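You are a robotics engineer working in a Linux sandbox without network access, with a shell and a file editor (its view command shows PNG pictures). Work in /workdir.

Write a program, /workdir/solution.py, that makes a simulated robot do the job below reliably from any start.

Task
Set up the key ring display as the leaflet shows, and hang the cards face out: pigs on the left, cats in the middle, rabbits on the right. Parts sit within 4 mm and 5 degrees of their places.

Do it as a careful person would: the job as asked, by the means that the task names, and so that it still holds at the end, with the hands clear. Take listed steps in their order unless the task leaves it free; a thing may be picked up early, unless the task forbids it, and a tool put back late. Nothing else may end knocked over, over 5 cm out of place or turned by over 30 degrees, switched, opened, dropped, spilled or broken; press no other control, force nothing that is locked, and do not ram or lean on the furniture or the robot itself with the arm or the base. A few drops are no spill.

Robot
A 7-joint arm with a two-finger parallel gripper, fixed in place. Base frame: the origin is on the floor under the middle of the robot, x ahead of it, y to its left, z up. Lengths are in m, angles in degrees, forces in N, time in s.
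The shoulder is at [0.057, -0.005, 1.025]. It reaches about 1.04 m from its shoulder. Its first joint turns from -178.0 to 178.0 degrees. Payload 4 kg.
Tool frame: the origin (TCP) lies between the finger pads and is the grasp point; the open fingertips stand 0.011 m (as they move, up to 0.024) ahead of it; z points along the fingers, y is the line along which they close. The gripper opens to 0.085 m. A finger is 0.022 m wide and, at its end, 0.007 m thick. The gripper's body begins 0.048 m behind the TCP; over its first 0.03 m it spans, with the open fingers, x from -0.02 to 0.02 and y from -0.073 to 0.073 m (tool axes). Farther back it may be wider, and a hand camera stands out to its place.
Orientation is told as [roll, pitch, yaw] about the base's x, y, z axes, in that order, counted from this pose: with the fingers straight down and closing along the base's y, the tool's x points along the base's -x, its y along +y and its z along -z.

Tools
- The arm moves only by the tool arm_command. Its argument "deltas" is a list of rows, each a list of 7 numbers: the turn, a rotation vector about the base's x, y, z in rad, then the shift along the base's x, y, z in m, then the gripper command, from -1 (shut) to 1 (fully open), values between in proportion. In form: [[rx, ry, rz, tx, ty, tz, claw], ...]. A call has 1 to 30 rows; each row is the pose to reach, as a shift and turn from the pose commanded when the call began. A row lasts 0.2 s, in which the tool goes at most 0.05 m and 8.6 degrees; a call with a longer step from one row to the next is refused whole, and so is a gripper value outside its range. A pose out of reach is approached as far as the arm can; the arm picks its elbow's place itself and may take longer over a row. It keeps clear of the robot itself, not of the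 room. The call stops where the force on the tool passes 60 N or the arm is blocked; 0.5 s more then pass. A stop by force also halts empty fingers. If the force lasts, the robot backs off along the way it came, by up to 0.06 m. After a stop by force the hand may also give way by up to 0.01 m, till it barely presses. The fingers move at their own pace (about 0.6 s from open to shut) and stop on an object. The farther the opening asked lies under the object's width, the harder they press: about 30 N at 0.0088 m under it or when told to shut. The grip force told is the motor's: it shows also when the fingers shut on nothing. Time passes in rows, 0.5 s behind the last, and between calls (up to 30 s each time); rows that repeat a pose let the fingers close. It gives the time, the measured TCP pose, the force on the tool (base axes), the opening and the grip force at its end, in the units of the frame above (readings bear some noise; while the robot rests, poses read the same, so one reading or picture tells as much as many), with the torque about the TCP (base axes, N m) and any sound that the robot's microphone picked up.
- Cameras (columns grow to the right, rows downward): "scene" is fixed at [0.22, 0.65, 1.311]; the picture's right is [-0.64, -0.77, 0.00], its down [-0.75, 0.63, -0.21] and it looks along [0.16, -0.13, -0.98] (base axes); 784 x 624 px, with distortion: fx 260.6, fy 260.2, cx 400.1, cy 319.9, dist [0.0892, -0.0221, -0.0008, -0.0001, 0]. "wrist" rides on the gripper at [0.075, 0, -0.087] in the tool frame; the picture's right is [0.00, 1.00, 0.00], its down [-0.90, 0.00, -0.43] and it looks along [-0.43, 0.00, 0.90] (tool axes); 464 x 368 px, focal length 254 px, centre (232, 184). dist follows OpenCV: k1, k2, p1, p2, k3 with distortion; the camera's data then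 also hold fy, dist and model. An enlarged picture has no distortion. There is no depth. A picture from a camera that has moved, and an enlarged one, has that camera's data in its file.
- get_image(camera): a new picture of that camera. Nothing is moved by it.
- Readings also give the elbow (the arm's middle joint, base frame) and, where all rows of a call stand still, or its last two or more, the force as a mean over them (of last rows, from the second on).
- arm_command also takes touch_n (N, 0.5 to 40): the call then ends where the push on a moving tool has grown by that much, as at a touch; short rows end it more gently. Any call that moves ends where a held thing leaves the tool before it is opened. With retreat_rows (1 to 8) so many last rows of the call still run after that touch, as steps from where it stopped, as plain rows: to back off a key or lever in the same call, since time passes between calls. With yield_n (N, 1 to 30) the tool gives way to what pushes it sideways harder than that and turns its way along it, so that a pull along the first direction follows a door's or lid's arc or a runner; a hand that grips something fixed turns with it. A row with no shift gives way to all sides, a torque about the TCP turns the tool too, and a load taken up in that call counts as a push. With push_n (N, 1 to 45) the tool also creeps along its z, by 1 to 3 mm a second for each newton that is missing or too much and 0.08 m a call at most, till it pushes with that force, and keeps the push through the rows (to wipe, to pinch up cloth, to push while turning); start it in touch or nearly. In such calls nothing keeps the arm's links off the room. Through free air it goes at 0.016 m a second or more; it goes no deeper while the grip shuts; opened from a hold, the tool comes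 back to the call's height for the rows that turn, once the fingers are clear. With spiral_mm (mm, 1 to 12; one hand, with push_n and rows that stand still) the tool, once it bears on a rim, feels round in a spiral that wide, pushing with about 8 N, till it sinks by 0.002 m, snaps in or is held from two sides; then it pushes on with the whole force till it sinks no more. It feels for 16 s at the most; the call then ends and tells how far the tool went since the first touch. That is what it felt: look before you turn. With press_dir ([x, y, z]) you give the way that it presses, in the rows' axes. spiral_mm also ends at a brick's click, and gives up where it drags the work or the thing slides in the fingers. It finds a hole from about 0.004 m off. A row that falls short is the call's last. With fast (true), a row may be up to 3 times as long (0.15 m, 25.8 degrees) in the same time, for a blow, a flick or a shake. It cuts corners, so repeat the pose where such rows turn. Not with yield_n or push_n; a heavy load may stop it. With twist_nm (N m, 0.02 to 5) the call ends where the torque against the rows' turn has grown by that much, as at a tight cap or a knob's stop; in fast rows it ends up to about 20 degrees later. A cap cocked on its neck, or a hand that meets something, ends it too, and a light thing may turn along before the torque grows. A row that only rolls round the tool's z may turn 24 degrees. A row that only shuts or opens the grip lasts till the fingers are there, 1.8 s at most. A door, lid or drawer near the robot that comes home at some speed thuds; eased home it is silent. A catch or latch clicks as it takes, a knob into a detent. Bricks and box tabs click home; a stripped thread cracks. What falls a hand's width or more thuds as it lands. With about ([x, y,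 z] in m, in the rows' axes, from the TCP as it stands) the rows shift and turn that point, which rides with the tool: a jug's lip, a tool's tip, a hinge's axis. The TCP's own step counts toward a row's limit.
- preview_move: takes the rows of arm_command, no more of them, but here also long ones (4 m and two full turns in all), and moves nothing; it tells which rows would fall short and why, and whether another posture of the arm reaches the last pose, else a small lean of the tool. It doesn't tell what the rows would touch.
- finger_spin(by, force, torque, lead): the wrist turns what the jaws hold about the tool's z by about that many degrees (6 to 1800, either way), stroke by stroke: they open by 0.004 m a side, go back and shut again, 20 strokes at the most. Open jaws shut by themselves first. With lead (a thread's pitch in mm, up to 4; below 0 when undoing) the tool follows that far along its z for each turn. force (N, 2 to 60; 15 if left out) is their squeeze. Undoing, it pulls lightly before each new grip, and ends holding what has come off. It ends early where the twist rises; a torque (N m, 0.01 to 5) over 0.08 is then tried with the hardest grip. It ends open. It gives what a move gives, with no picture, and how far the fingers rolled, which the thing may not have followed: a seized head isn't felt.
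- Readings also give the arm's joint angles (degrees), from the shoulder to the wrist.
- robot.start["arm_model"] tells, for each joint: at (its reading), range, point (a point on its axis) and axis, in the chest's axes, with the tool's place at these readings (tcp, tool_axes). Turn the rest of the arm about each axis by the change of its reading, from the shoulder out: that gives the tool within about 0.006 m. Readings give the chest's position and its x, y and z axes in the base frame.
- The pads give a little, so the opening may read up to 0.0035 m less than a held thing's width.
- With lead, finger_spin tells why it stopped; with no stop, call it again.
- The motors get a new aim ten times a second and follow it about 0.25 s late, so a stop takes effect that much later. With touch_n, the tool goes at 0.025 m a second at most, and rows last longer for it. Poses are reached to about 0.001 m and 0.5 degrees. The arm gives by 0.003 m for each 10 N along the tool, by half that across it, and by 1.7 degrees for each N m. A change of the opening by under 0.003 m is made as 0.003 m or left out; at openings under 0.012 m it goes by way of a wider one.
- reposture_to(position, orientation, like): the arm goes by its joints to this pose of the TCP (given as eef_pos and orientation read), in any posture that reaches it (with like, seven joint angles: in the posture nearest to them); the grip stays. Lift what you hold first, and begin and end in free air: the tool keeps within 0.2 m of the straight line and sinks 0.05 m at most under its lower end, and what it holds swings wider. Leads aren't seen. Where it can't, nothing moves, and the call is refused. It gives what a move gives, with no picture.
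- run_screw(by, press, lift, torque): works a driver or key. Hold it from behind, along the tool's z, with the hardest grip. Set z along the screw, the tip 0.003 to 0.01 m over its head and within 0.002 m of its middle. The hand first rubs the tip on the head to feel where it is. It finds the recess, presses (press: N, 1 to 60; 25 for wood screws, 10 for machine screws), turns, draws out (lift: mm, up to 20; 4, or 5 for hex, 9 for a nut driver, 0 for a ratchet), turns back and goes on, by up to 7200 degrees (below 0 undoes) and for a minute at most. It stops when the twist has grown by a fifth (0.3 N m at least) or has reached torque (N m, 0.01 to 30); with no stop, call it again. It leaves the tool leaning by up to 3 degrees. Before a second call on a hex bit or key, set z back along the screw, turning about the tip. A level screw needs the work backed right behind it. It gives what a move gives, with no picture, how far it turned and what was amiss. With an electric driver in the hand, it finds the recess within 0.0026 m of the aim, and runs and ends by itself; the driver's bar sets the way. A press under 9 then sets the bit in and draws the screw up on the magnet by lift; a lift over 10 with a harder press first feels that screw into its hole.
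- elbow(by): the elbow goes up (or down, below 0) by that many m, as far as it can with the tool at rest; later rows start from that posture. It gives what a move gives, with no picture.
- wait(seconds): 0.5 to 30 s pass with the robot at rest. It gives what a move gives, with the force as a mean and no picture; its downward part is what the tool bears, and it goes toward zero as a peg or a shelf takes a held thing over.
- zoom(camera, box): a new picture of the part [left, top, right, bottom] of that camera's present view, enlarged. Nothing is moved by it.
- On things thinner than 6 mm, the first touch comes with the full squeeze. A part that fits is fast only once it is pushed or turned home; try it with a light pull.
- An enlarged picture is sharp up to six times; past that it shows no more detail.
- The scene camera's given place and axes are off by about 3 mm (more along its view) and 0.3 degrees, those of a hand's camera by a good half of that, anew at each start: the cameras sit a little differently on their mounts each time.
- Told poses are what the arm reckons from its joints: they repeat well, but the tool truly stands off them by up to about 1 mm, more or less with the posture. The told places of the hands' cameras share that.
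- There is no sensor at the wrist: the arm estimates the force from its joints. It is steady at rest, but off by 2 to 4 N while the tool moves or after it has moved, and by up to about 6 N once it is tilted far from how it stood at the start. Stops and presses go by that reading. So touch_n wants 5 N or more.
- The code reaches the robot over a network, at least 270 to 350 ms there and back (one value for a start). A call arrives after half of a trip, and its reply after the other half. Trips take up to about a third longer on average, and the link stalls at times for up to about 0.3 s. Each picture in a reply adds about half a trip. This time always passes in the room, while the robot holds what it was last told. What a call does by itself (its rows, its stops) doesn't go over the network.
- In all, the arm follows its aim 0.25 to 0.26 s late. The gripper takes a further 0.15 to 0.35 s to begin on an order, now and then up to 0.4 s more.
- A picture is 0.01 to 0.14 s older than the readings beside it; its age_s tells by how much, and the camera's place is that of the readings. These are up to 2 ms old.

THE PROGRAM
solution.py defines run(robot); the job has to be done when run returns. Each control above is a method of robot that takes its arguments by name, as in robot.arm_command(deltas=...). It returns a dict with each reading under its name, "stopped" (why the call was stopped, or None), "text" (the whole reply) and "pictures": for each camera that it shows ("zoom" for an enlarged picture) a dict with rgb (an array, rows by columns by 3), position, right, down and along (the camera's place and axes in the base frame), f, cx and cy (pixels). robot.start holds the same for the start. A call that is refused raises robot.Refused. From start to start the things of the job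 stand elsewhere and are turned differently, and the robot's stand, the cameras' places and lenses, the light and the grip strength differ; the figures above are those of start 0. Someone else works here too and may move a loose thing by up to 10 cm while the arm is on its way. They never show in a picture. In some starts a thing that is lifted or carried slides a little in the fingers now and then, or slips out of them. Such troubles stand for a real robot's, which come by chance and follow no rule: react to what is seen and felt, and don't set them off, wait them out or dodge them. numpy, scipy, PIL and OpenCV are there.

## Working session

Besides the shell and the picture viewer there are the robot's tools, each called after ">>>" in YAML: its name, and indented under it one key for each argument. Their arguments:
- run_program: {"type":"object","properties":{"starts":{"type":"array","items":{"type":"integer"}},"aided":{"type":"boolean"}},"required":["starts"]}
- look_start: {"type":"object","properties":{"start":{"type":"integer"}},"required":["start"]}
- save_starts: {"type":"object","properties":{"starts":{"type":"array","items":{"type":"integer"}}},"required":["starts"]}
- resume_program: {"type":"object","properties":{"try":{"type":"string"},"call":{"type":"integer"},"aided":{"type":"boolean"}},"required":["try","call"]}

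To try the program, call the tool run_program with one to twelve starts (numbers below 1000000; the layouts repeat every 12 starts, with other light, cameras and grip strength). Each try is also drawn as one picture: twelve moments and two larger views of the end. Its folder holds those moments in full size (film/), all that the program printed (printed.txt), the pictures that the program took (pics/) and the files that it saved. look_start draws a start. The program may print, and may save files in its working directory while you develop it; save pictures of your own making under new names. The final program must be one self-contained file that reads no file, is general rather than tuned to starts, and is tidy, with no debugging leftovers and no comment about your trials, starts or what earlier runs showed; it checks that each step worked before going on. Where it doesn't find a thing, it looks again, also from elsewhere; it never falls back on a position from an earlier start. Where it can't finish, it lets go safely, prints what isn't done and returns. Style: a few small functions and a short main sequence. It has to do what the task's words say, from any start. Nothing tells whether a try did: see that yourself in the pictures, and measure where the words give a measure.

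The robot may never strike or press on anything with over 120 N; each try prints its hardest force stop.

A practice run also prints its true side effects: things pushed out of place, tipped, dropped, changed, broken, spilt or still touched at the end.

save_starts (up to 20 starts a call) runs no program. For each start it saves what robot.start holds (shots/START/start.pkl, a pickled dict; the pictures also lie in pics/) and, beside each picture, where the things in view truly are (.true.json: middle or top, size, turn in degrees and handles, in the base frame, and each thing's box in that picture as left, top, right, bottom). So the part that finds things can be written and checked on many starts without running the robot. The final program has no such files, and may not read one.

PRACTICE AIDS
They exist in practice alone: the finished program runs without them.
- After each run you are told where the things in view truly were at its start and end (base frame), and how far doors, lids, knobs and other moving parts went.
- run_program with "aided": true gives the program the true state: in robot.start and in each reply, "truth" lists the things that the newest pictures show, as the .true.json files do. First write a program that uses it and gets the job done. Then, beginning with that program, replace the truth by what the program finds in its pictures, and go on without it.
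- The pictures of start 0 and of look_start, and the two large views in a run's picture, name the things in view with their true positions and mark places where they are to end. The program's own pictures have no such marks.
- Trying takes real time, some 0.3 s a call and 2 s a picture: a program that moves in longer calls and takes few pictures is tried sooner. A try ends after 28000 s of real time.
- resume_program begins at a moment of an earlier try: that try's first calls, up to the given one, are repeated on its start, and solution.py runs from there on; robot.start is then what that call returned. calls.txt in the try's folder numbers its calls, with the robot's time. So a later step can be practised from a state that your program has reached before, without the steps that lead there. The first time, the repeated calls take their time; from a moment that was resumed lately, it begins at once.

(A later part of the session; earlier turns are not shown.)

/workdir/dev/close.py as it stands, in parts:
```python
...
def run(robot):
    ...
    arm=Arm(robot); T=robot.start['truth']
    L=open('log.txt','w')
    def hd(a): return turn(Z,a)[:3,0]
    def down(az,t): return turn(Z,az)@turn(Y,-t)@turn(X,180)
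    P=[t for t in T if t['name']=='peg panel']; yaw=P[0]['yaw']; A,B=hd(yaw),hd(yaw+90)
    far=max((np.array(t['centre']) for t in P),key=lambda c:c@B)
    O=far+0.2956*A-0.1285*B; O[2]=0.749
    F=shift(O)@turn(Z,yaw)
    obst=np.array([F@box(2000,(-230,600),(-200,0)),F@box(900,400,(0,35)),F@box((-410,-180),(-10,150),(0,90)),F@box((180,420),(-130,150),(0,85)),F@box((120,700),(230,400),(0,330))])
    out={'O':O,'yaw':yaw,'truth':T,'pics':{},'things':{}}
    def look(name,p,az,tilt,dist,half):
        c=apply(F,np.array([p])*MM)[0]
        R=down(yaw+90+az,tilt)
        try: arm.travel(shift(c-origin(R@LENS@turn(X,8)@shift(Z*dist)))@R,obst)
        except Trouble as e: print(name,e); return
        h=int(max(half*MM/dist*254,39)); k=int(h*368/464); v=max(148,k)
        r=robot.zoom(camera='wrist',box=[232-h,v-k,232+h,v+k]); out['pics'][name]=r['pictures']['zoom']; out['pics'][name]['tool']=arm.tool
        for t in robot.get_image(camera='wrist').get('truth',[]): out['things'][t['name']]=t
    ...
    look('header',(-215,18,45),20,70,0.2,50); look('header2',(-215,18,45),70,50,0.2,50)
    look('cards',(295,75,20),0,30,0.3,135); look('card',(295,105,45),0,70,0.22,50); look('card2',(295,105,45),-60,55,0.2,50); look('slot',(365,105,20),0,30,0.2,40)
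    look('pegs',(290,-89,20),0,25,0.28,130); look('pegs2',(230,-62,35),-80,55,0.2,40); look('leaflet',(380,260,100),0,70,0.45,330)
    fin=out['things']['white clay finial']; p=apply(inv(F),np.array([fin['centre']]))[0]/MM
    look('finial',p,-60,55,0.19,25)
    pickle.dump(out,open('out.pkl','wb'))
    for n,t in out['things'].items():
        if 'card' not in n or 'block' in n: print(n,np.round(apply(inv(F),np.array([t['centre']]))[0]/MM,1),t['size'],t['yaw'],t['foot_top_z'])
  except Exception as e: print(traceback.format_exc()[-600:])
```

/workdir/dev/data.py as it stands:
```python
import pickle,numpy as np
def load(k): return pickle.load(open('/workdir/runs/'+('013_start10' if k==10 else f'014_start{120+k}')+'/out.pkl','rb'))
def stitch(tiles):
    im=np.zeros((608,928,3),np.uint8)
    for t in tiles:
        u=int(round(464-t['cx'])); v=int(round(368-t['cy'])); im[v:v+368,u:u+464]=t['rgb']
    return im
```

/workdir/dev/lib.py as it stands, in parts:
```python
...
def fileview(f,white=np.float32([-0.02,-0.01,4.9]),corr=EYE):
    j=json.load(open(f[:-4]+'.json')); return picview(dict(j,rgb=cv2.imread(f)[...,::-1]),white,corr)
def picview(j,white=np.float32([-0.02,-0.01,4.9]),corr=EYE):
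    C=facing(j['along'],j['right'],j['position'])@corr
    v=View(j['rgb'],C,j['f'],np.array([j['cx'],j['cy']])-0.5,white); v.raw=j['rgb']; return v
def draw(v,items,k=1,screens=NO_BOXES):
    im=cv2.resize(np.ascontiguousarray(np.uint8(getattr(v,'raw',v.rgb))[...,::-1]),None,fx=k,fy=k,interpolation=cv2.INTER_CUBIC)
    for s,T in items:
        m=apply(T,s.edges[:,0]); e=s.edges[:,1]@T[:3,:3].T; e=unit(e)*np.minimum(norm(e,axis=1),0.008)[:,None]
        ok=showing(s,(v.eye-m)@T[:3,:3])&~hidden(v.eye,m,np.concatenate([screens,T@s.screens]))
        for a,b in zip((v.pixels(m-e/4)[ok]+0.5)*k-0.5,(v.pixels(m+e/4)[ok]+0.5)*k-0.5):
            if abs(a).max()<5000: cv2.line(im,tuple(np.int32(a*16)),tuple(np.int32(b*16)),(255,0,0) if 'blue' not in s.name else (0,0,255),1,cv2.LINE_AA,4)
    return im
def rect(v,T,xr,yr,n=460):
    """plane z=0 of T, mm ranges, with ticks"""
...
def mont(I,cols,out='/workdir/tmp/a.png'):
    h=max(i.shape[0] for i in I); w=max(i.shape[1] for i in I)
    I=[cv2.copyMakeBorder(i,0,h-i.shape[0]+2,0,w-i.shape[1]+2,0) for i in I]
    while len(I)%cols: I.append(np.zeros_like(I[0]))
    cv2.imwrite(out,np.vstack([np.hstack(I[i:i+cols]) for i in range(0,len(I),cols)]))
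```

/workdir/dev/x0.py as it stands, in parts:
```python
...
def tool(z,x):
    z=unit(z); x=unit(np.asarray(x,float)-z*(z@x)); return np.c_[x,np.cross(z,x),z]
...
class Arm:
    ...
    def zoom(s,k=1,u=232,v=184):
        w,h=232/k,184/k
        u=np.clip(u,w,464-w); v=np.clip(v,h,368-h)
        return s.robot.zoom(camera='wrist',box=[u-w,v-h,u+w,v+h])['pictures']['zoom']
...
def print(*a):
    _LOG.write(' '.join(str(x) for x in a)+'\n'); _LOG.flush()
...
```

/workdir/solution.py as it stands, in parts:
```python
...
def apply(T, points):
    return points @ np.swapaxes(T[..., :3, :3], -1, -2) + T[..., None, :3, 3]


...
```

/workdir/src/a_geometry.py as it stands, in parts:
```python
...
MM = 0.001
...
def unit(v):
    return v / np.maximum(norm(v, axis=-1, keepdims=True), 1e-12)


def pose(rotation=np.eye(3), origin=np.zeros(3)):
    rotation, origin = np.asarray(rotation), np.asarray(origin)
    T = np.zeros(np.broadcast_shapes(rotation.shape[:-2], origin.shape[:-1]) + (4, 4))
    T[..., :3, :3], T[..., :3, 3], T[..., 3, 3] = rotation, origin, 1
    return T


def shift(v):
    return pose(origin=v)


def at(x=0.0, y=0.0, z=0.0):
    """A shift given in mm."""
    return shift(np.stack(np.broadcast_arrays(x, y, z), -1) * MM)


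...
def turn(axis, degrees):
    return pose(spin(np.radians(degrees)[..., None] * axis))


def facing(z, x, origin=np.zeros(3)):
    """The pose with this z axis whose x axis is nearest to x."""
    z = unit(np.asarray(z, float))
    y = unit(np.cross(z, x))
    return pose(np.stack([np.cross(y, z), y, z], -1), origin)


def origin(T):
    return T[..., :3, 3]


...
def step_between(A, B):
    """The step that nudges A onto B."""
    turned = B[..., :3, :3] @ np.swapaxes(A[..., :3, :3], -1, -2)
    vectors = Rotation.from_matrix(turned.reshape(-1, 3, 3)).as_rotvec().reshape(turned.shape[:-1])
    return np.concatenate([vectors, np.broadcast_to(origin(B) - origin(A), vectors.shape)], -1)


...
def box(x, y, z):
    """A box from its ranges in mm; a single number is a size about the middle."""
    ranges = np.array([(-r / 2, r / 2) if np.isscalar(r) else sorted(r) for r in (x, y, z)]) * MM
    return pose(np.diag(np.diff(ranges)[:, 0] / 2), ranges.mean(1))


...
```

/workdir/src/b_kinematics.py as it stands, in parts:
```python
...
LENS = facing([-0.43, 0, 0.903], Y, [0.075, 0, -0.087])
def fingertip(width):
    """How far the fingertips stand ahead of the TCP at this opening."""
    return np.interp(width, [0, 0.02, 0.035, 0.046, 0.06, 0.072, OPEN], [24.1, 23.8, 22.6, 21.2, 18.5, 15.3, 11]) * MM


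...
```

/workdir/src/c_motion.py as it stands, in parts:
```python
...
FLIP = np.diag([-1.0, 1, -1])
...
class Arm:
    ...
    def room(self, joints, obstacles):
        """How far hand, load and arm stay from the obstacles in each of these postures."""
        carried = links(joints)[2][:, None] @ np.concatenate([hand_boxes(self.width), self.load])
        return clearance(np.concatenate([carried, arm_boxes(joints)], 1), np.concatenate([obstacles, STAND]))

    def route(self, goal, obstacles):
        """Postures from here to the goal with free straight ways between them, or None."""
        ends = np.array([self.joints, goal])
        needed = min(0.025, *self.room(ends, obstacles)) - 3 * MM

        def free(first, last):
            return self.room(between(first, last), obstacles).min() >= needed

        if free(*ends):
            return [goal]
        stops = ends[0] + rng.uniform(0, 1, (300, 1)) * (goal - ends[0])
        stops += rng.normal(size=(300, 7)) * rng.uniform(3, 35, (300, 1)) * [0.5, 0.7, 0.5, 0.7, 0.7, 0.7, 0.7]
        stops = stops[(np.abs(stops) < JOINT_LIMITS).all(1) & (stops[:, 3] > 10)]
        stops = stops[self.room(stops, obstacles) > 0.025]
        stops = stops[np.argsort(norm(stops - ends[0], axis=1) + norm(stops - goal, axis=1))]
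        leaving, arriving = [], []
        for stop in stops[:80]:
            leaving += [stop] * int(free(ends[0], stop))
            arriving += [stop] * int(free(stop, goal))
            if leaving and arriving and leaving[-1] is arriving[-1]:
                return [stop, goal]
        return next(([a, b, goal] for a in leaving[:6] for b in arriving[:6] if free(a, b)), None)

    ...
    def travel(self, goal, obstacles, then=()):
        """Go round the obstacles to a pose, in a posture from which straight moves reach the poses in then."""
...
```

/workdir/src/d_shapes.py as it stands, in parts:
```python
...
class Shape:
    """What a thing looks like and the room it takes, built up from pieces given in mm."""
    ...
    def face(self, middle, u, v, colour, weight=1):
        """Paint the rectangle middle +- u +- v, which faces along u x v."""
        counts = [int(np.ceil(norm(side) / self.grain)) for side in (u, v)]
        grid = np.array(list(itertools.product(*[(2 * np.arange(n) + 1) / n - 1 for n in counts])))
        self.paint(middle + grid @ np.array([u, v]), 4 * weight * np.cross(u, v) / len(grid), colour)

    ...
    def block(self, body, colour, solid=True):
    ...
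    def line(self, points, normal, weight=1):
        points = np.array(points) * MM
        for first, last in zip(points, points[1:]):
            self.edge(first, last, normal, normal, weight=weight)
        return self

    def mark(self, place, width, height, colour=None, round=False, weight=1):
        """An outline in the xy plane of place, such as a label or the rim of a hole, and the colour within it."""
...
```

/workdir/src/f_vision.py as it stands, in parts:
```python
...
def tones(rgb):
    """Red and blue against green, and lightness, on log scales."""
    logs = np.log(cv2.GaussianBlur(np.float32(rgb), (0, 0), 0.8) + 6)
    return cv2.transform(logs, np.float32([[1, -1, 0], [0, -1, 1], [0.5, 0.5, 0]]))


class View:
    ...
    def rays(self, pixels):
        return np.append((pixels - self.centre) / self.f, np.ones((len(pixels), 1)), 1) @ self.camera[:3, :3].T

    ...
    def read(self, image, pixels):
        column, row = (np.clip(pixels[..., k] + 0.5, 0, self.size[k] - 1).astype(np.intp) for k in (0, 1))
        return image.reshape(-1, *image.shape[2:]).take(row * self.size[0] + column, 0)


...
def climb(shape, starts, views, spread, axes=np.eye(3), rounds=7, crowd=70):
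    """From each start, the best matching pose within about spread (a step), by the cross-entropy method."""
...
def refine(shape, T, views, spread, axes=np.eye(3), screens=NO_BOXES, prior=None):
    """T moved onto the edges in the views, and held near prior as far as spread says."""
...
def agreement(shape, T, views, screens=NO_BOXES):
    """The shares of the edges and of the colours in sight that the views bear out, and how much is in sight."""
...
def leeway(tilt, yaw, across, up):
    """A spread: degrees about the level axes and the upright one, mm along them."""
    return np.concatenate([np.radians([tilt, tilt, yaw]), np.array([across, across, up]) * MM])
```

View /workdir/tmp/a.png

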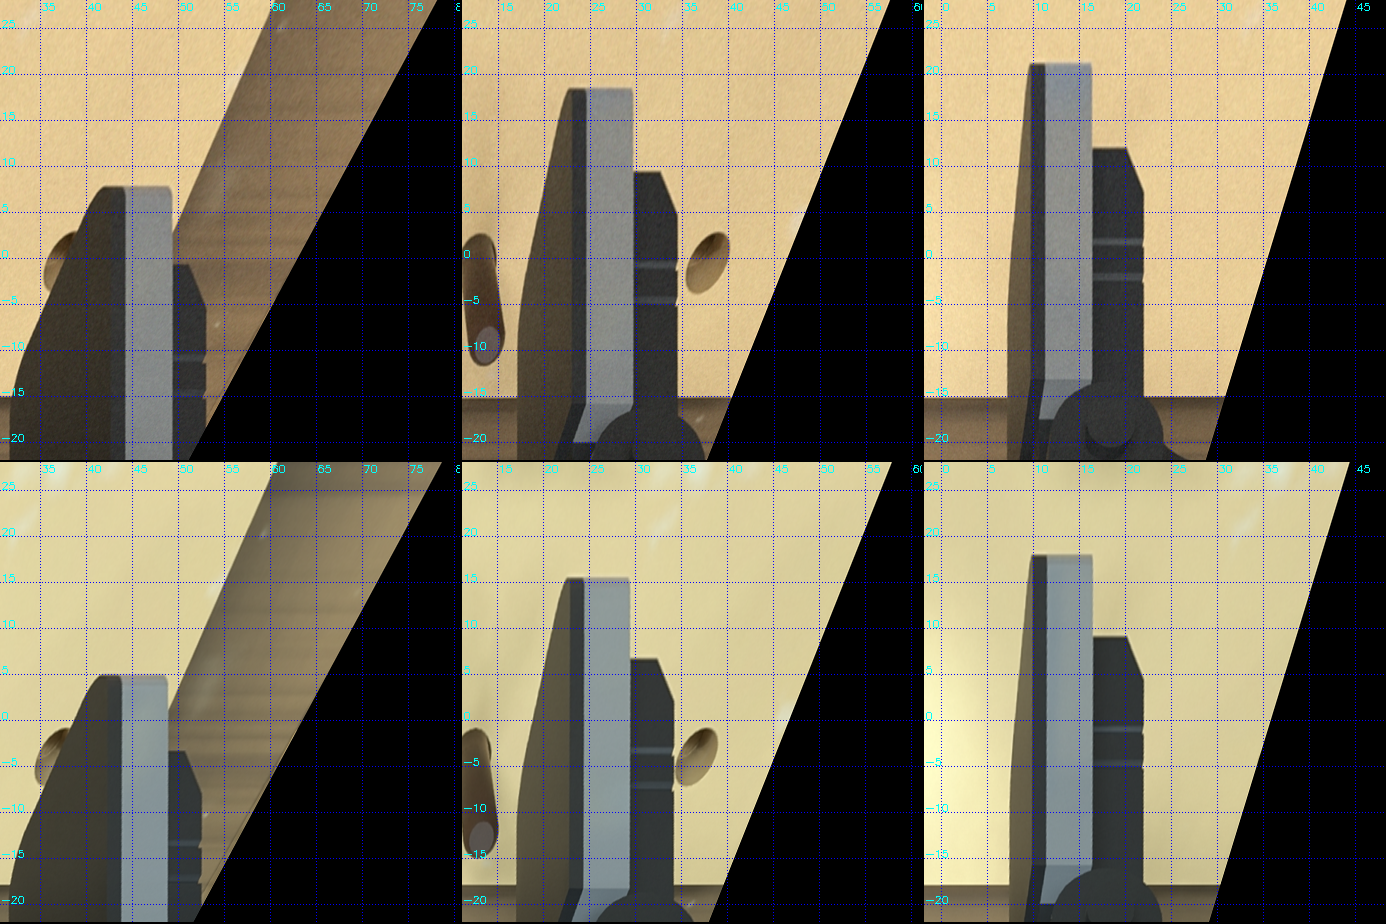

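```bash
cd /workdir && cat > tmp/m.py <<'EOF'
exec(open('dev/lib.py').read())
from data import *
def toolof(r): return pose(Rotation.from_euler("xyz", r["orientation"], degrees=True).as_matrix()@FLIP,r['eef_pos'])
def pads(width,a=1.5,b=6.6,c=4.3):
    s=Shape('pads',1.5); w=width/2/MM; tip=fingertip(width)/MM-c
    for g in (-1,1):
        s.line([(11,g*(w+a),tip-32),(11,g*(w+a),tip-2)],X).line([(11,g*w,tip),(11,g*(w+b-0.5),tip)],X,weight=3).line([(11,g*(w+b),tip-2),(11,g*(w+b),tip-32)],X)
        s.face(np.array([11,g*(w+4),tip-16])*MM,Y*2*MM,Z*15*MM,'grey')
    return s
PB=Shape("peg block", 10).block(box(209, 99, (0, 20)), "pale wood")
res=[]
for k in range(12):
  o=load(k); cs=[]
  tl=[t for ts,r in o['survey'] for t in ts[::2]]; white=np.median(np.concatenate([tones(t['rgb'])[::4,::4].reshape(-1,3) for t in tl]),0)+WHITE_FROM_BENCH
  for ts,r in o['fing']:
    T=toolof(r); V=[picview(t,white) for t in ts]; s=pads(r['width']); sp=leeway(0.01,0.01,3,3)
    P=climb(s,np.array([T]*3),V,sp); P=P[0][P[1].argmax()]; P=refine(s,P,V,sp,prior=T); cs.append(origin(inv(T)@P)/MM)
    ag=agreement(s,P,V)[0]
  e=-cs[0]*MM
  corr=shift(e@LENS[:3,:3])
  F=shift(o['O'])@turn(Z,o['yaw'])
  t=o['truth'][0]; T=shift(np.array(t['centre'])-Z*0.015)@turn(Z,t['yaw'])
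  V=[picview(t,white,corr) for t in o['survey'][1][0]]; sp=leeway(0.1,1,2,3)
  P=refine(PLINTH,climb(PLINTH,T[None],V,sp)[0][0],V,sp,prior=T); dp=(origin(P)-origin(T))@F[:3,:3]/MM
  B=[]
  for t,r in o['cal'][:3]:
    V=[picview(t,white,corr)]; T=F@at(290,-89,0); sp=leeway(0.01,1,3,3)
    P=refine(PB,climb(PB,T[None],V,sp)[0][0],V,sp,prior=T); B.append(origin(inv(F)@P@at(z=20))/MM)
  B=np.array(B); B[:,:2]-=B[1:,:2].mean(0)
  print(k,*cs,round(ag,2),'plinth',dp,'block',*B); res.append(np.concatenate([cs[0],np.array(cs[1])-cs[0],np.array(cs[2])-cs[0],dp,B.ravel()]))
print(np.mean(res,0).reshape(-1,3),np.std(res,0).reshape(-1,3))
EOF
python3 tmp/m.py
```

```text
0 [1.89 1.44 1.19] [2.07 1.55 1.43] [-0.8   0.78  6.39] 0.84 plinth [ 0.56  1.01 -0.44] block [-0.36  0.06 22.93] [-2.03 -0.51 23.88] [ 2.03  0.51 23.61]
1 [ 1.01 -1.55  2.01] [ 1.28 -1.51  2.04] [-2.11 -2.48  7.57] 0.83 plinth [-0.4   1.2  -2.22] block [ 0.68 -0.64 22.29] [-0.99  0.46 23.46] [ 0.99 -0.46 23.71]
2 [ 0.87 -0.55 -0.09] [ 1.09 -0.49 -0.09] [-3.41 -1.4   7.44] 0.83 plinth [ 0.84 -0.8  -0.5 ] block [ 0.54 -0.96 22.72] [-0.98  0.34 24.14] [ 0.98 -0.34 24.39]
3 [-0.56 -0.59  1.77] [-0.5  -0.62  2.02] [-0.07 -0.62  1.18] 0.98 plinth [ 0.22 -2.04 -2.11] block [-0.18 -0.89 22.21] [-1.01 -0.1  23.74] [ 1.01  0.1  23.69]
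4 [-0.33 -1.07  4.27] [-0.45 -0.99  4.9 ] [-0.45 -0.99  4.84] 0.99 plinth [ 0.51  0.23 -0.78] block [ 0.69 -0.18 22.86] [-1.59  0.68 23.7 ] [ 1.59 -0.68 24.08]
5 [ 0.05 -0.9   0.34] [ 0.15 -0.9   0.57] [-2.81 -0.13  5.37] 0.83 plinth [-1.11 -1.07 -0.7 ] block [-0.7  -0.3  22.28] [-1.42 -0.83 23.79] [ 1.42  0.83 23.7 ]
6 [-3.25 -1.48  4.88] [-3.08 -1.47  4.97] [-2.81 -1.45  4.35] 0.99 plinth [ 0.79 -0.6  -1.34] block [ 0.03 -0.46 23.01] [-1.36  0.18 24.54] [ 1.36 -0.18 24.29]
7 [-0.34 -0.13 -1.3 ] [-0.48 -0.15 -0.56] [-4.71 -1.02  6.23] 0.82 plinth [ 1.68  0.65 -1.6 ] block [ 0.72 -0.29 22.01] [-1.82  0.47 23.57] [ 1.82 -0.47 23.27]
8 [-0.73  1.05  2.66] [-0.76  1.05  3.16] [-0.59  1.06  2.82] 0.98 plinth [ 1.06 -0.5  -1.14] block [-0.42 -0.48 23.13] [-1.77 -0.09 24.69] [ 1.77  0.09 24.28]
9 [0.15 1.55 0.8 ] [-0.03  1.53  1.44] [-0.08  1.52  1.38] 0.99 plinth [ 1.43 -1.88 -1.27] block [ 0.41 -0.93 22.43] [-0.64  0.71 24.35] [ 0.64 -0.71 24.29]
10 [-3.29  0.06  4.07] [-3.01  0.14  3.7 ] [-6.63 -0.67  9.6 ] 0.84 plinth [ 0.61 -1.27 -0.5 ] block [ 1.32 -1.77 22.06] [ 0.53  0.61 23.08] [-0.53 -0.61 22.66]
11 [-0.76 -0.35 -1.33] [-0.71 -0.22 -1.24] [-4.02  0.66  4.02] 0.83 plinth [-0.35 -1.59 -1.95] block [ 0.53 -0.38 21.94] [-1.09  0.47 23.21] [ 1.09 -0.47 23.18]
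[[-0.44 -0.21  1.61]
 [ 0.07  0.04  0.26]
 [-1.93 -0.19  3.5 ]
 [ 0.49 -0.56 -1.21]
 [ 0.27 -0.6  22.49]
 [-1.18  0.2  23.85]
 [ 1.18 -0.2  23.76]] [[1.48 1.02 1.99]
 [0.15 0.05 0.31]
 [1.83 0.62 3.04]
 [0.76 1.06 0.62]
 [0.57 0.46 0.4 ]
 [0.65 0.47 0.48]
 [0.65 0.47 0.51]]
```

```bash
cd /workdir && cat >> dev/lib.py <<'EOF'
from data import load,stitch
def toolof(r): return pose(Rotation.from_euler("xyz", r["orientation"], degrees=True).as_matrix()@FLIP,r['eef_pos'])
def pads_(width,a=1.5,b=6.6,c=3.0):
    s=Shape('pads',1.5); w=width/2/MM; tip=fingertip(width)/MM-c
    for g in (-1,1):
        s.line([(11,g*(w+a),tip-32),(11,g*(w+a),tip-2)],X).line([(11,g*w,tip),(11,g*(w+b-0.5),tip)],X,weight=3).line([(11,g*(w+b),tip-2),(11,g*(w+b),tip-32)],X)
        s.face(np.array([11,g*(w+4),tip-16])*MM,Y*2*MM,Z*15*MM,'grey')
    return s
def calib(o,**k):
    tl=[t for ts,r in o['survey'] for t in ts[::2]]; white=np.float32(np.median(np.concatenate([tones(t['rgb'])[::4,::4].reshape(-1,3) for t in tl]),0)+WHITE_FROM_BENCH)
    ts,r=o['fing'][0]; T=toolof(r); V=[picview(t,white) for t in ts]; s=pads_(r['width'],**k); sp=leeway(0.01,0.01,3,3)
    P=climb(s,np.array([T]*3),V,sp); P=P[0][P[1].argmax()]; P=refine(s,P,V,sp,prior=T)
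    return white,shift(-origin(inv(T)@P)@LENS[:3,:3])
EOF
cat > tmp/m.py <<'EOF'
exec(open('dev/lib.py').read())
PB=Shape("peg block", 10).block(box(209, 99, (0, 20)), "pale wood")
I=[]
for k in (3,9):
  o=load(k); white,corr=calib(o); F=shift(o['O'])@turn(Z,o['yaw'])
  for t,r in o['cal'][:2]:
    v=picview(t,white,corr); I.append(rect(v,F@at(290,-89,20),(-115,115),(-115,115),600)[130:470])
  v=picview(o['survey'][0][0][0],white,corr); v.raw=stitch(o['survey'][0][0]); I.append(rect(v,F@at(295,75.7,18),(-125,125),(-125,125),600)[130:470])
  v=picview(o['survey'][2][0][0],white,corr); v.raw=stitch(o['survey'][2][0]); I.append(rect(v,F@at(-295.6,73.5,20),(-125,125),(-125,125),600)[90:520])
mont([I[i] for i in (0,1,2,4,5,6,3,7)],3)
EOF
python3 tmp/m.py
```

```text
(no output)
```

View /workdir/tmp/a.png

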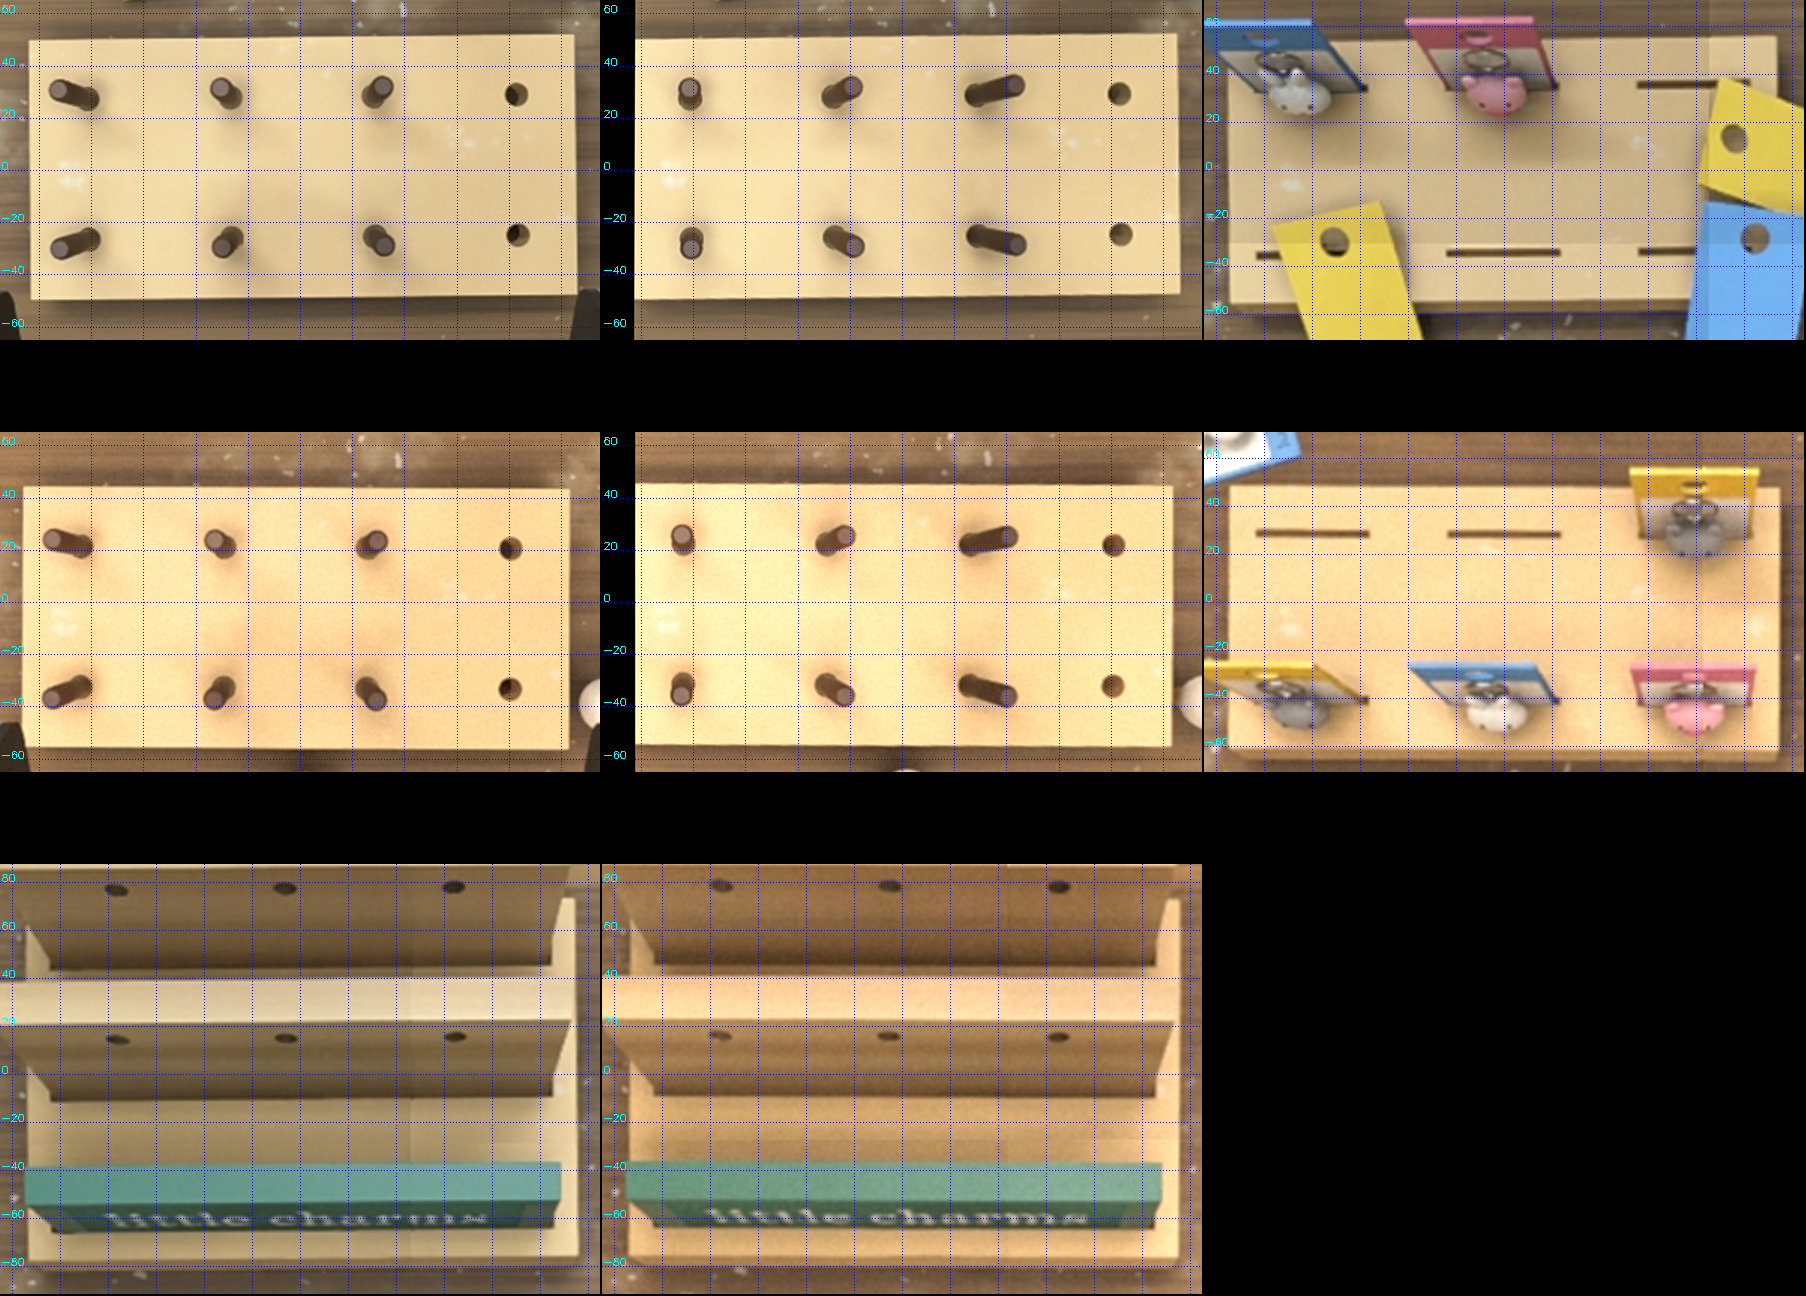

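```bash
cd /workdir && cat > tmp/m.py <<'EOF'
exec(open('dev/lib.py').read())
PB=Shape("peg block", 10).block(box(210, 100, (0, 20)), "pale wood")
for y in (-27.5,27.5): PB.mark(at(82.5,y,20),9,9,round=True,weight=3)
res=[]
for k in range(12):
  o=load(k); white,corr=calib(o)
  F=shift(o['O'])@turn(Z,o['yaw'])
  t=o['truth'][0]; T=shift(np.array(t['centre'])-Z*0.015)@turn(Z,t['yaw'])
  V=[picview(t,white,corr) for t in o['survey'][1][0]]; sp=leeway(0.1,1,2,3)
  P=refine(PLINTH,climb(PLINTH,T[None],V,sp)[0][0],V,sp,prior=T); dp=(origin(P)-origin(T))@F[:3,:3]/MM
  B=[]; pegs=np.mean([t['centre'] for t in o['truth'] if 'wooden peg' in t['name']],0)
  T=shift(pegs-Z*0.031)@turn(Z,o['yaw'])@at(27.5)
  for t,r in o['cal'][:3]:
    V=[picview(t,white,corr)]; sp=leeway(0.01,1,3,3)
    P=refine(PB,climb(PB,T[None],V,sp)[0][0],V,sp,prior=T); B.append(origin(inv(T)@P)/MM)
  B=np.array(B)
  res.append(np.concatenate([origin(corr)/MM,dp,B.ravel()]))
print(np.hstack([np.mean(res,0).reshape(-1,3),np.std(res,0).reshape(-1,3)]))
EOF
python3 tmp/m.py
```

```text
[[ 0.21 -0.27 -0.47  1.02  1.12  2.21]
 [ 0.49  0.07 -2.29  0.76  1.06  0.62]
 [ 0.3  -0.18 -0.6   0.63  0.53  0.39]
 [-0.02  0.09 -0.36  0.56  0.86  0.47]
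 [-0.   -0.33 -0.55  0.86  0.57  0.4 ]]
```

```bash
cd /workdir && sed -i 's/c=3.0/c=3.3/' dev/lib.py && cat > tmp/m.py <<'EOF'
exec(open('dev/lib.py').read())
st=pickle.load(open('shots/2/start.pkl','rb')); T=toolof(st); V=[picview(st['pictures']['wrist'])]; s=pads_(0.0851); sp=leeway(0.01,0.01,3,3)
P=climb(s,np.array([T]*5),V,sp); P=P[0][P[1].argmax()]; P=refine(s,P,V,sp,prior=T); corr=shift(-origin(inv(T)@P)@LENS[:3,:3]); print(origin(corr)/MM)
W=np.float32([-0.0,-0.03,4.9])
P=lambda n,r='015': fileview(f'runs/{r}_start2/pics/{n:03d}_zoom.png',W,corr)
F=shift(np.array([0.289,0.477,0.749]))@turn(Z,-45)
I=[]
def fit(s,T,v,sp=leeway(0.2,1,3,2)):
    T0=T; t=time.time()
    T=climb(s,np.array([T]*4),v,sp); T=T[0][T[1].argmax()]; T=refine(s,T,v,sp,prior=T0); print(s.name,origin(inv(F)@T)/MM,np.degrees(step_between(T0,T)[:3]),np.array(agreement(s,T,v)),round(time.time()-t,2)); return T
C=Shape("yellow card", 4).block(box(46, 3, 76), 'yellow')
v=P(22,'006'); T=fit(C,shift(np.array([0.702,0.295,0.7505]))@turn(Z,-131)@turn(X,-90),[v],leeway(1,2,3,1)); I+=[rect(v,T@at(0,-1.5)@FRONT,(-42,42),(-42,42))]
C=Shape("pink card", 4).block(box(46, 3, 76), 'pink')
v=P(27,'006'); v2=P(73); T=fit(C,F@at(295,111,43)@turn(X,3),[v,P(68)],leeway(3,1,2,1)); 
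T2=fit(C,T,[v2],leeway(0.01,0.01,1,0.01)); I+=[rect(v2,T2@at(-23)@facing(-X,-Y),(-10,10),(25,45)),rect(v2,T2@facing(-X,-Y),(-35,35),(-35,35))]
v=P(17,'006'); 
# finial: triangulate with run 015 view 12
v2=P(12)
def cen(v):
    m=(v.features[1]<0.13)&(v.features[2]>0.2); n,l,s,c=cv2.connectedComponentsWithStats(np.uint8(m)); i=1+s[1:,4].argmax(); return c[i]
d=v.rays(np.array([[246.,150]]))[0]; p=v.eye+d*(0.769-v.eye[2])/d[2]; p[2]=0.749
I+=[rect(v,facing(unit((v.eye-p)*[1,1,0]),v.camera[:3,0],p),(-25,25),(-8,42))]; print(np.degrees(np.arccos(-unit(d)[2])),norm(v.eye-p))
v=P(38); T=fit(PANEL,F@at(-295.6,73.5,6),[v])
for n in (48,53):
    v=P(n); H=T@at(62,-7.5,70); print(origin(inv(H)@v.camera)/MM); I+=[rect(v,H@FRONT,(-8,8),(-8,8))]
v=P(53,'006'); T=fit(HEADER,F@at(-295.6,18.5,6),[v]); I+=[rect(v,T@at(0,-7.5)@FRONT,(-100,0),(-20,80)),rect(v,T@at(0,-7.5)@FRONT,(0,100),(-20,80))]
mont(I,4)
EOF
python3 tmp/m.py
```

```text
[-0.7   1.25 -1.77]
yellow card [419.39 162.15  -0.24] [-0.1   0.18  0.16] [1.   0.46 0.45] 0.11
pink card [293.93 107.42  43.98] [ 3.59 -3.55  0.25] [0.62 0.52 0.4 ] 0.18
pink card [294.64 104.78  43.98] [-0.  0.  0.] [0.51 0.5  0.11] 0.08
45.905574635407916 0.2155769705162035
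panel [-294.67   71.97    4.35] [ 0.11 -0.07  0.11] [0.76 1.   0.24] 0.08
[  -6.3  -186.03  122.3 ]
[  62.31 -117.54  152.03]
header [-295.5    22.99    5.5 ] [-0.    0.02  0.06] [0.59 0.52 0.28] 0.07
```

View /workdir/tmp/a.png

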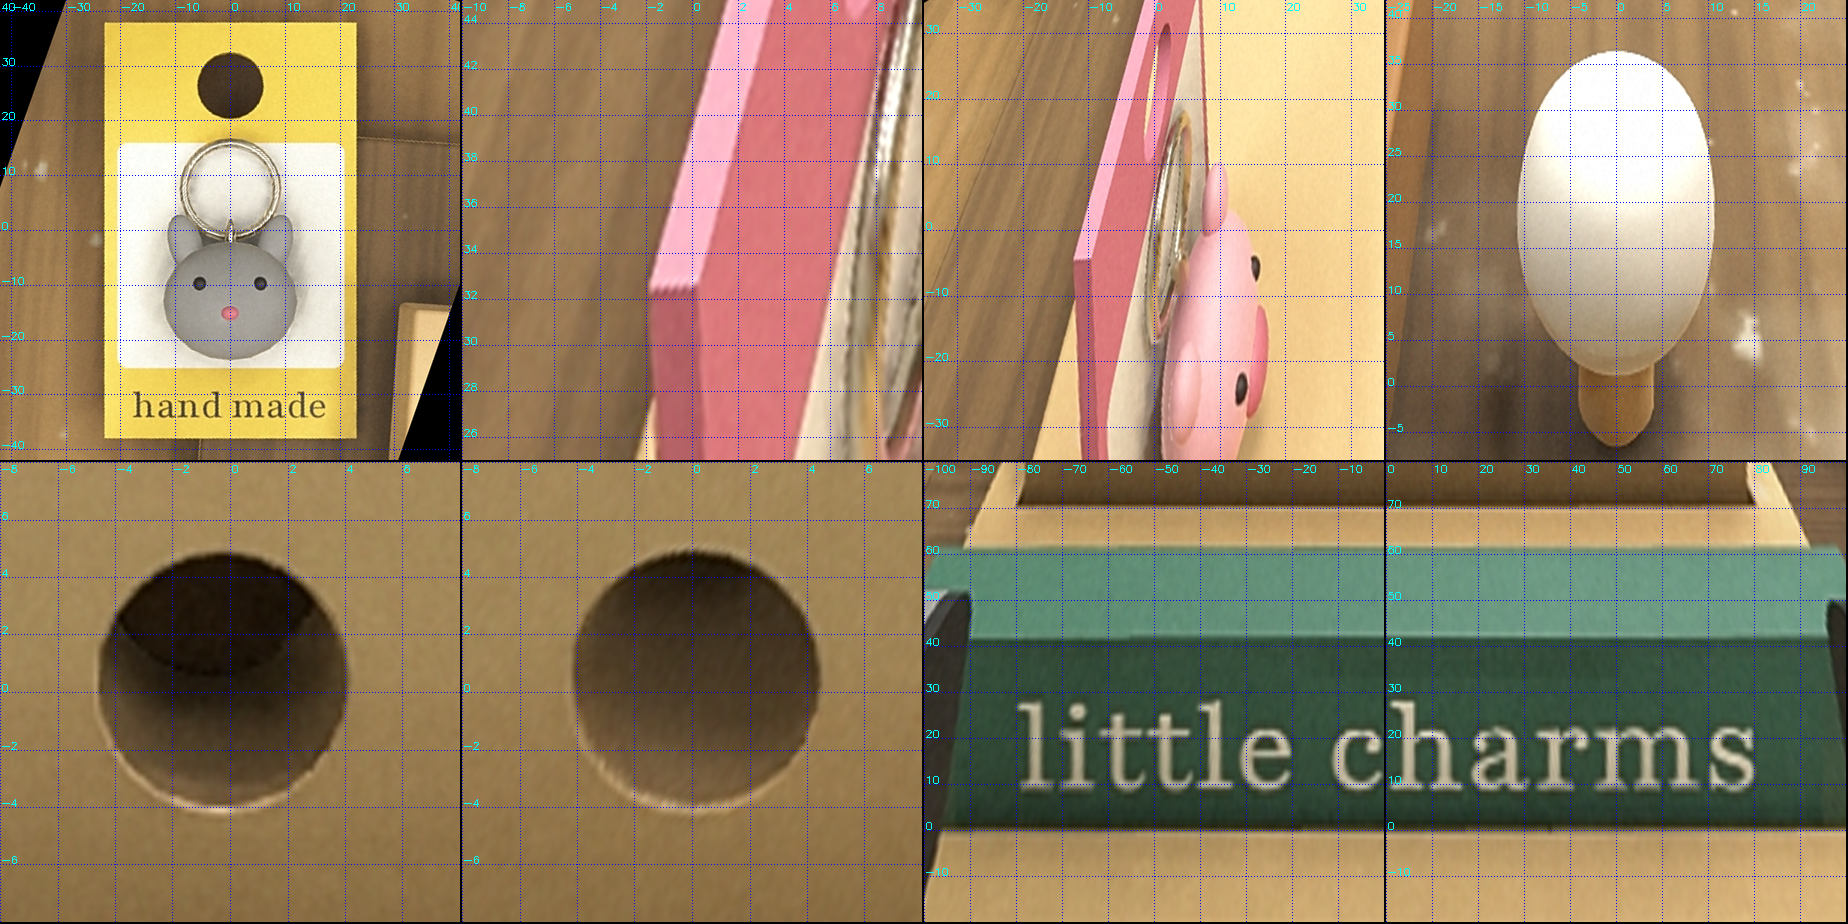

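```bash
cd /workdir
python3 - <<'EOF'
p='/workdir/src/c_motion.py'; s=open(p).read()
s=s.replace('''        needed = min(0.025, *self.room(ends, obstacles)) - 3 * MM

''','''        here, there = self.room(ends, obstacles)
        needed = min(0.025, here, there) - 3 * MM

''').replace('''        if free(*ends):
            return [goal]
''','''        if there < 5 * MM or free(*ends):
            return [goal] if there >= 5 * MM else None
''')
open(p,'w').write(s)
s=open('/workdir/dev/close.py').read()
a=s.index("    def look("); b=s.index("  except Exception")
s=s[:a]+'''    def look(name,p,az,el,dist,half,tilt=40):
        c=apply(F,np.array([p])*MM)[0]
        R=down(yaw+90+az,tilt); d=(turn(Z,yaw+90+az)@turn(Y,el))[:3,0]
        try: arm.travel(shift(c-d*dist-R[:3,:3]@origin(LENS))@R,obst)
        except Trouble as e: print(name,e); return
        q=apply(inv(arm.tool@LENS),c[None])[0]; u,v=q[:2]/q[2]*254+[232,184]
        h=int(max(half*MM/q[2]*254,39)); k=int(h*368/464); v=int(max(v,k)); u=int(u)
        r=robot.zoom(camera='wrist',box=[u-h,v-k,u+h,v+k]); out['pics'][name]=r['pictures']['zoom']
        for t in r.get('truth',[]): out['things'][t['name']]=t
    for el in (10,17,24): look('hole%d'%el,(-295.6,66,76),0,el,0.26,15)
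    look('holeside',(-295.6,66,76),20,14,0.26,15)
    look('finial',(130,-15,17),70,20,0.26,25)
    look('leaflet',(380,260,130),0,40,0.5,330,30)
    look('leaflet2',(380,280,130),-45,45,0.55,330,30)
    pickle.dump(out,open('out.pkl','wb'))
    for n,t in out['things'].items():
        if 'card' not in n or 'block' in n: print(n,np.round(apply(inv(F),np.array([t['centre']]))[0]/MM,1),t['size'])
'''+s[b:]
s=s.replace("F@box((-410,-180),(-10,150),(0,90))","F@box((-410,-180),(0,150),(0,90))")
open('/workdir/dev/close2.py','w').write(s)
EOF
cat src/a_* src/b_* src/c_* dev/close2.py > solution.py
```

```text
(no output)
```

>>> run_program:
  starts: [2]
  aided: true

```text
start 2: the program ran to its end; ended at 18 s after 6 calls; force stops 0; side effects: none; picture: runs/016_start2/film.png
truly, at the start (base frame, m): display plinth middle [0.329, 0.518, 0.764], turned -45.0 degrees; grooved post middle [-0.006, 0.593, 0.764], turned 37.0 degrees; grooved post middle [0.04, 0.639, 0.764], turned 37.0 degrees; peg panel middle [0.171, 0.777, 0.797], turned -45.0 degrees; dark wooden peg middle [0.392, 0.286, 0.78], turned -45.0 degrees; pig key ring card middle [0.569, 0.34, 0.792], turned -45.0 degrees; dark wooden peg middle [0.431, 0.247, 0.78], turned -45.0 degrees; cat key ring card middle [0.702, 0.295, 0.756], turned -131.0 degrees; dark wooden peg middle [0.47, 0.208, 0.78], turned -45.0 degrees; rabbit key ring card middle [0.512, 0.397, 0.792], turned -45.0 degrees; peg panel middle [0.132, 0.738, 0.797], turned -45.0 degrees; dark wooden peg middle [0.354, 0.248, 0.78], turned -45.0 degrees; pig key ring card middle [0.594, 0.196, 0.786], turned 118.0 degrees; dark wooden peg middle [0.393, 0.209, 0.78], turned -45.0 degrees; cat key ring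 card middle [0.463, 0.347, 0.792], turned -45.0 degrees; dark wooden peg middle [0.432, 0.17, 0.78], turned -45.0 degrees
truly, at the end (base frame, m): display plinth middle [0.329, 0.518, 0.764], turned -45.0 degrees; grooved post middle [-0.006, 0.593, 0.764], turned 37.0 degrees; grooved post middle [0.04, 0.639, 0.764], turned 37.0 degrees; peg panel middle [0.171, 0.777, 0.797], turned -45.0 degrees; dark wooden peg middle [0.392, 0.286, 0.78], turned -45.0 degrees; pig key ring card middle [0.569, 0.34, 0.792], turned -45.0 degrees; dark wooden peg middle [0.431, 0.247, 0.78], turned -45.0 degrees; cat key ring card middle [0.702, 0.295, 0.756], turned -131.0 degrees; dark wooden peg middle [0.47, 0.208, 0.78], turned -45.0 degrees; rabbit key ring card middle [0.512, 0.397, 0.792], turned -45.0 degrees; peg panel middle [0.132, 0.738, 0.797], turned -45.0 degrees; dark wooden peg middle [0.354, 0.248, 0.78], turned -45.0 degrees; pig key ring card middle [0.594, 0.196, 0.786], turned 118.0 degrees; dark wooden peg middle [0.393, 0.209, 0.78], turned -45.0 degrees; cat key ring card middle [0.463, 0.347, 0.792], turned -45.0 degrees; dark wooden peg middle [0.432, 0.17, 0.78], turned -45.0 degrees
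hole10 the arm found no way
hole17 the arm found no way
holeside the arm found no way
finial the arm found no way
Traceback (most recent call last):
  File "solution.py", line 364, in run
    look('leaflet',(380,260,130),0,40,0.5,330,30)
    ~~~~^^^^^^^^^^^^^^^^^^^^^^^^^^^^^^^^^^^^^^^^^
  File "solution.py", line 359, in look
    r=robot.zoom(camera='wrist',box=[u-h,v-k,u+h,v+k]); out['pics'][name]=r['pictures']['zoom']
Refused: -7 is not a number from 0 to 464
```

```bash
cd /workdir && ls runs/016_start2/pics | grep zoom.png; cat > tmp/m.py <<'EOF'
exec(open('dev/lib.py').read())
corr=at(-0.7,1.25,-1.77); W=np.float32([-0.0,-0.03,4.9])
F=shift(np.array([0.289,0.477,0.749]))@turn(Z,-45)
v=fileview(sorted(glob.glob('runs/016_start2/pics/*zoom.png'))[0],W,corr); H=F@at(-295.6,66,76); print(origin(inv(H)@v.camera)/MM)
I=[rect(v,H@FRONT,(-8,8),(-8,8))]
# leaflet: fit pose and size from corners
from scipy.optimize import least_squares
v=fileview('runs/015_start2/pics/094_zoom.png',W,corr)
I.append(draw(v,[],1.25))
o=load(2); white,c=calib(o); F=shift(o['O'])@turn(Z,o['yaw'])
for i,x in ((0,(150,650)),(2,(-650,-150))):
    v=picview(o['survey'][i][0][0],white,c); v.raw=stitch(o['survey'][i][0]); I.append(rect(v,F@at(z=-4),x,(-260,240)))
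mont(I,4)
EOF
python3 tmp/m.py
```

```text
004_zoom.png
[  -0.66 -239.35  107.  ]
```

View /workdir/tmp/a.png

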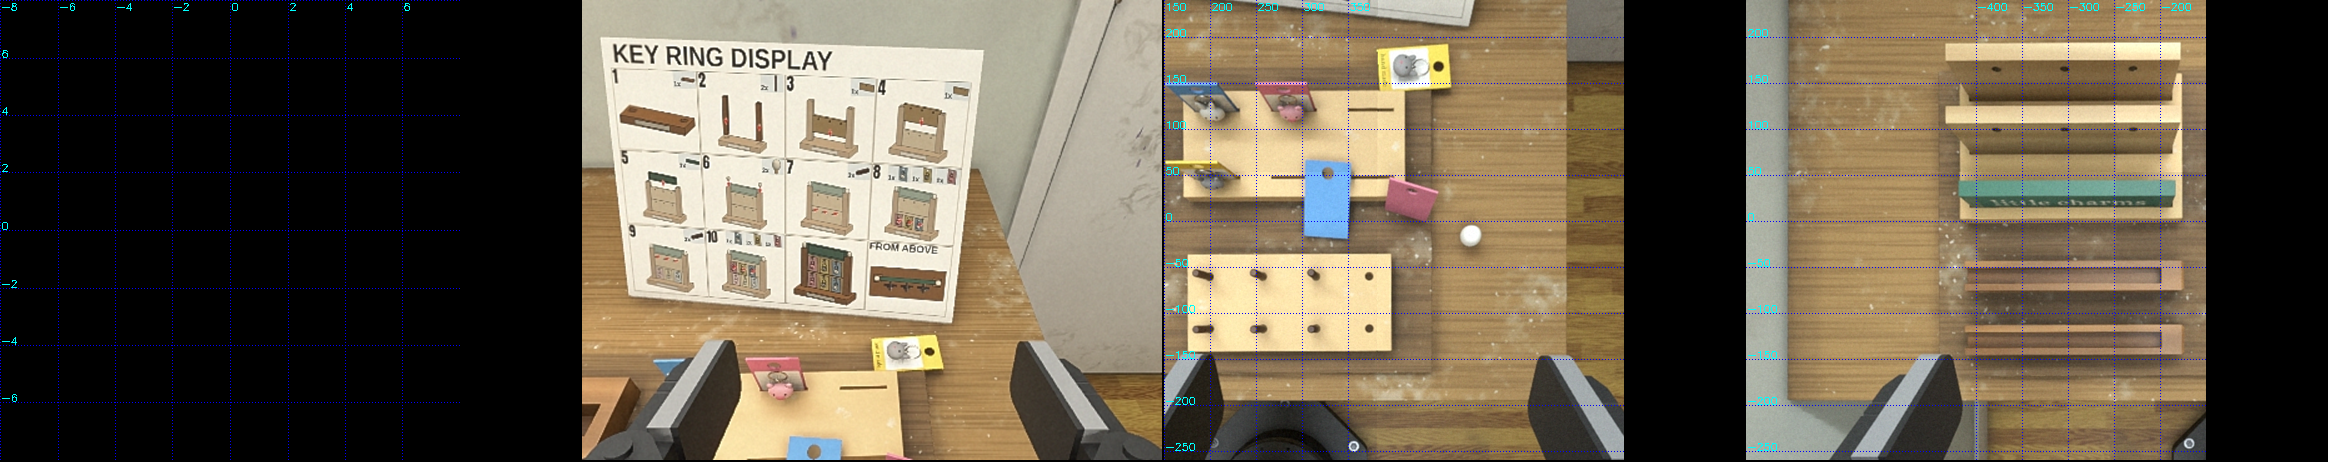

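```bash
cd /workdir && python3 - <<'EOF'
s=open('/workdir/dev/close2.py').read()
s=s.replace("R=down(yaw+90+az,tilt); d=","R=down(yaw+90+az,tilt)@turn(Z,180); d=")
s=s.replace("0,el,0.26,15)","0,el,0.2,15,50)").replace("20,14,0.26,15)","15,14,0.2,15,50)").replace("70,20,0.26,25)","80,25,0.22,25,45)")
s=s.replace("    look('leaflet',(380,260,130),0,40,0.5,330,30)\n    look('leaflet2',(380,280,130),-45,45,0.55,330,30)\n","    look('card',(295,105,50),-75,25,0.22,45,45)\n")
open('/workdir/dev/close2.py','w').write(s)
EOF
cat src/a_* src/b_* src/c_* dev/close2.py > solution.py
```

```text
(no output)
```

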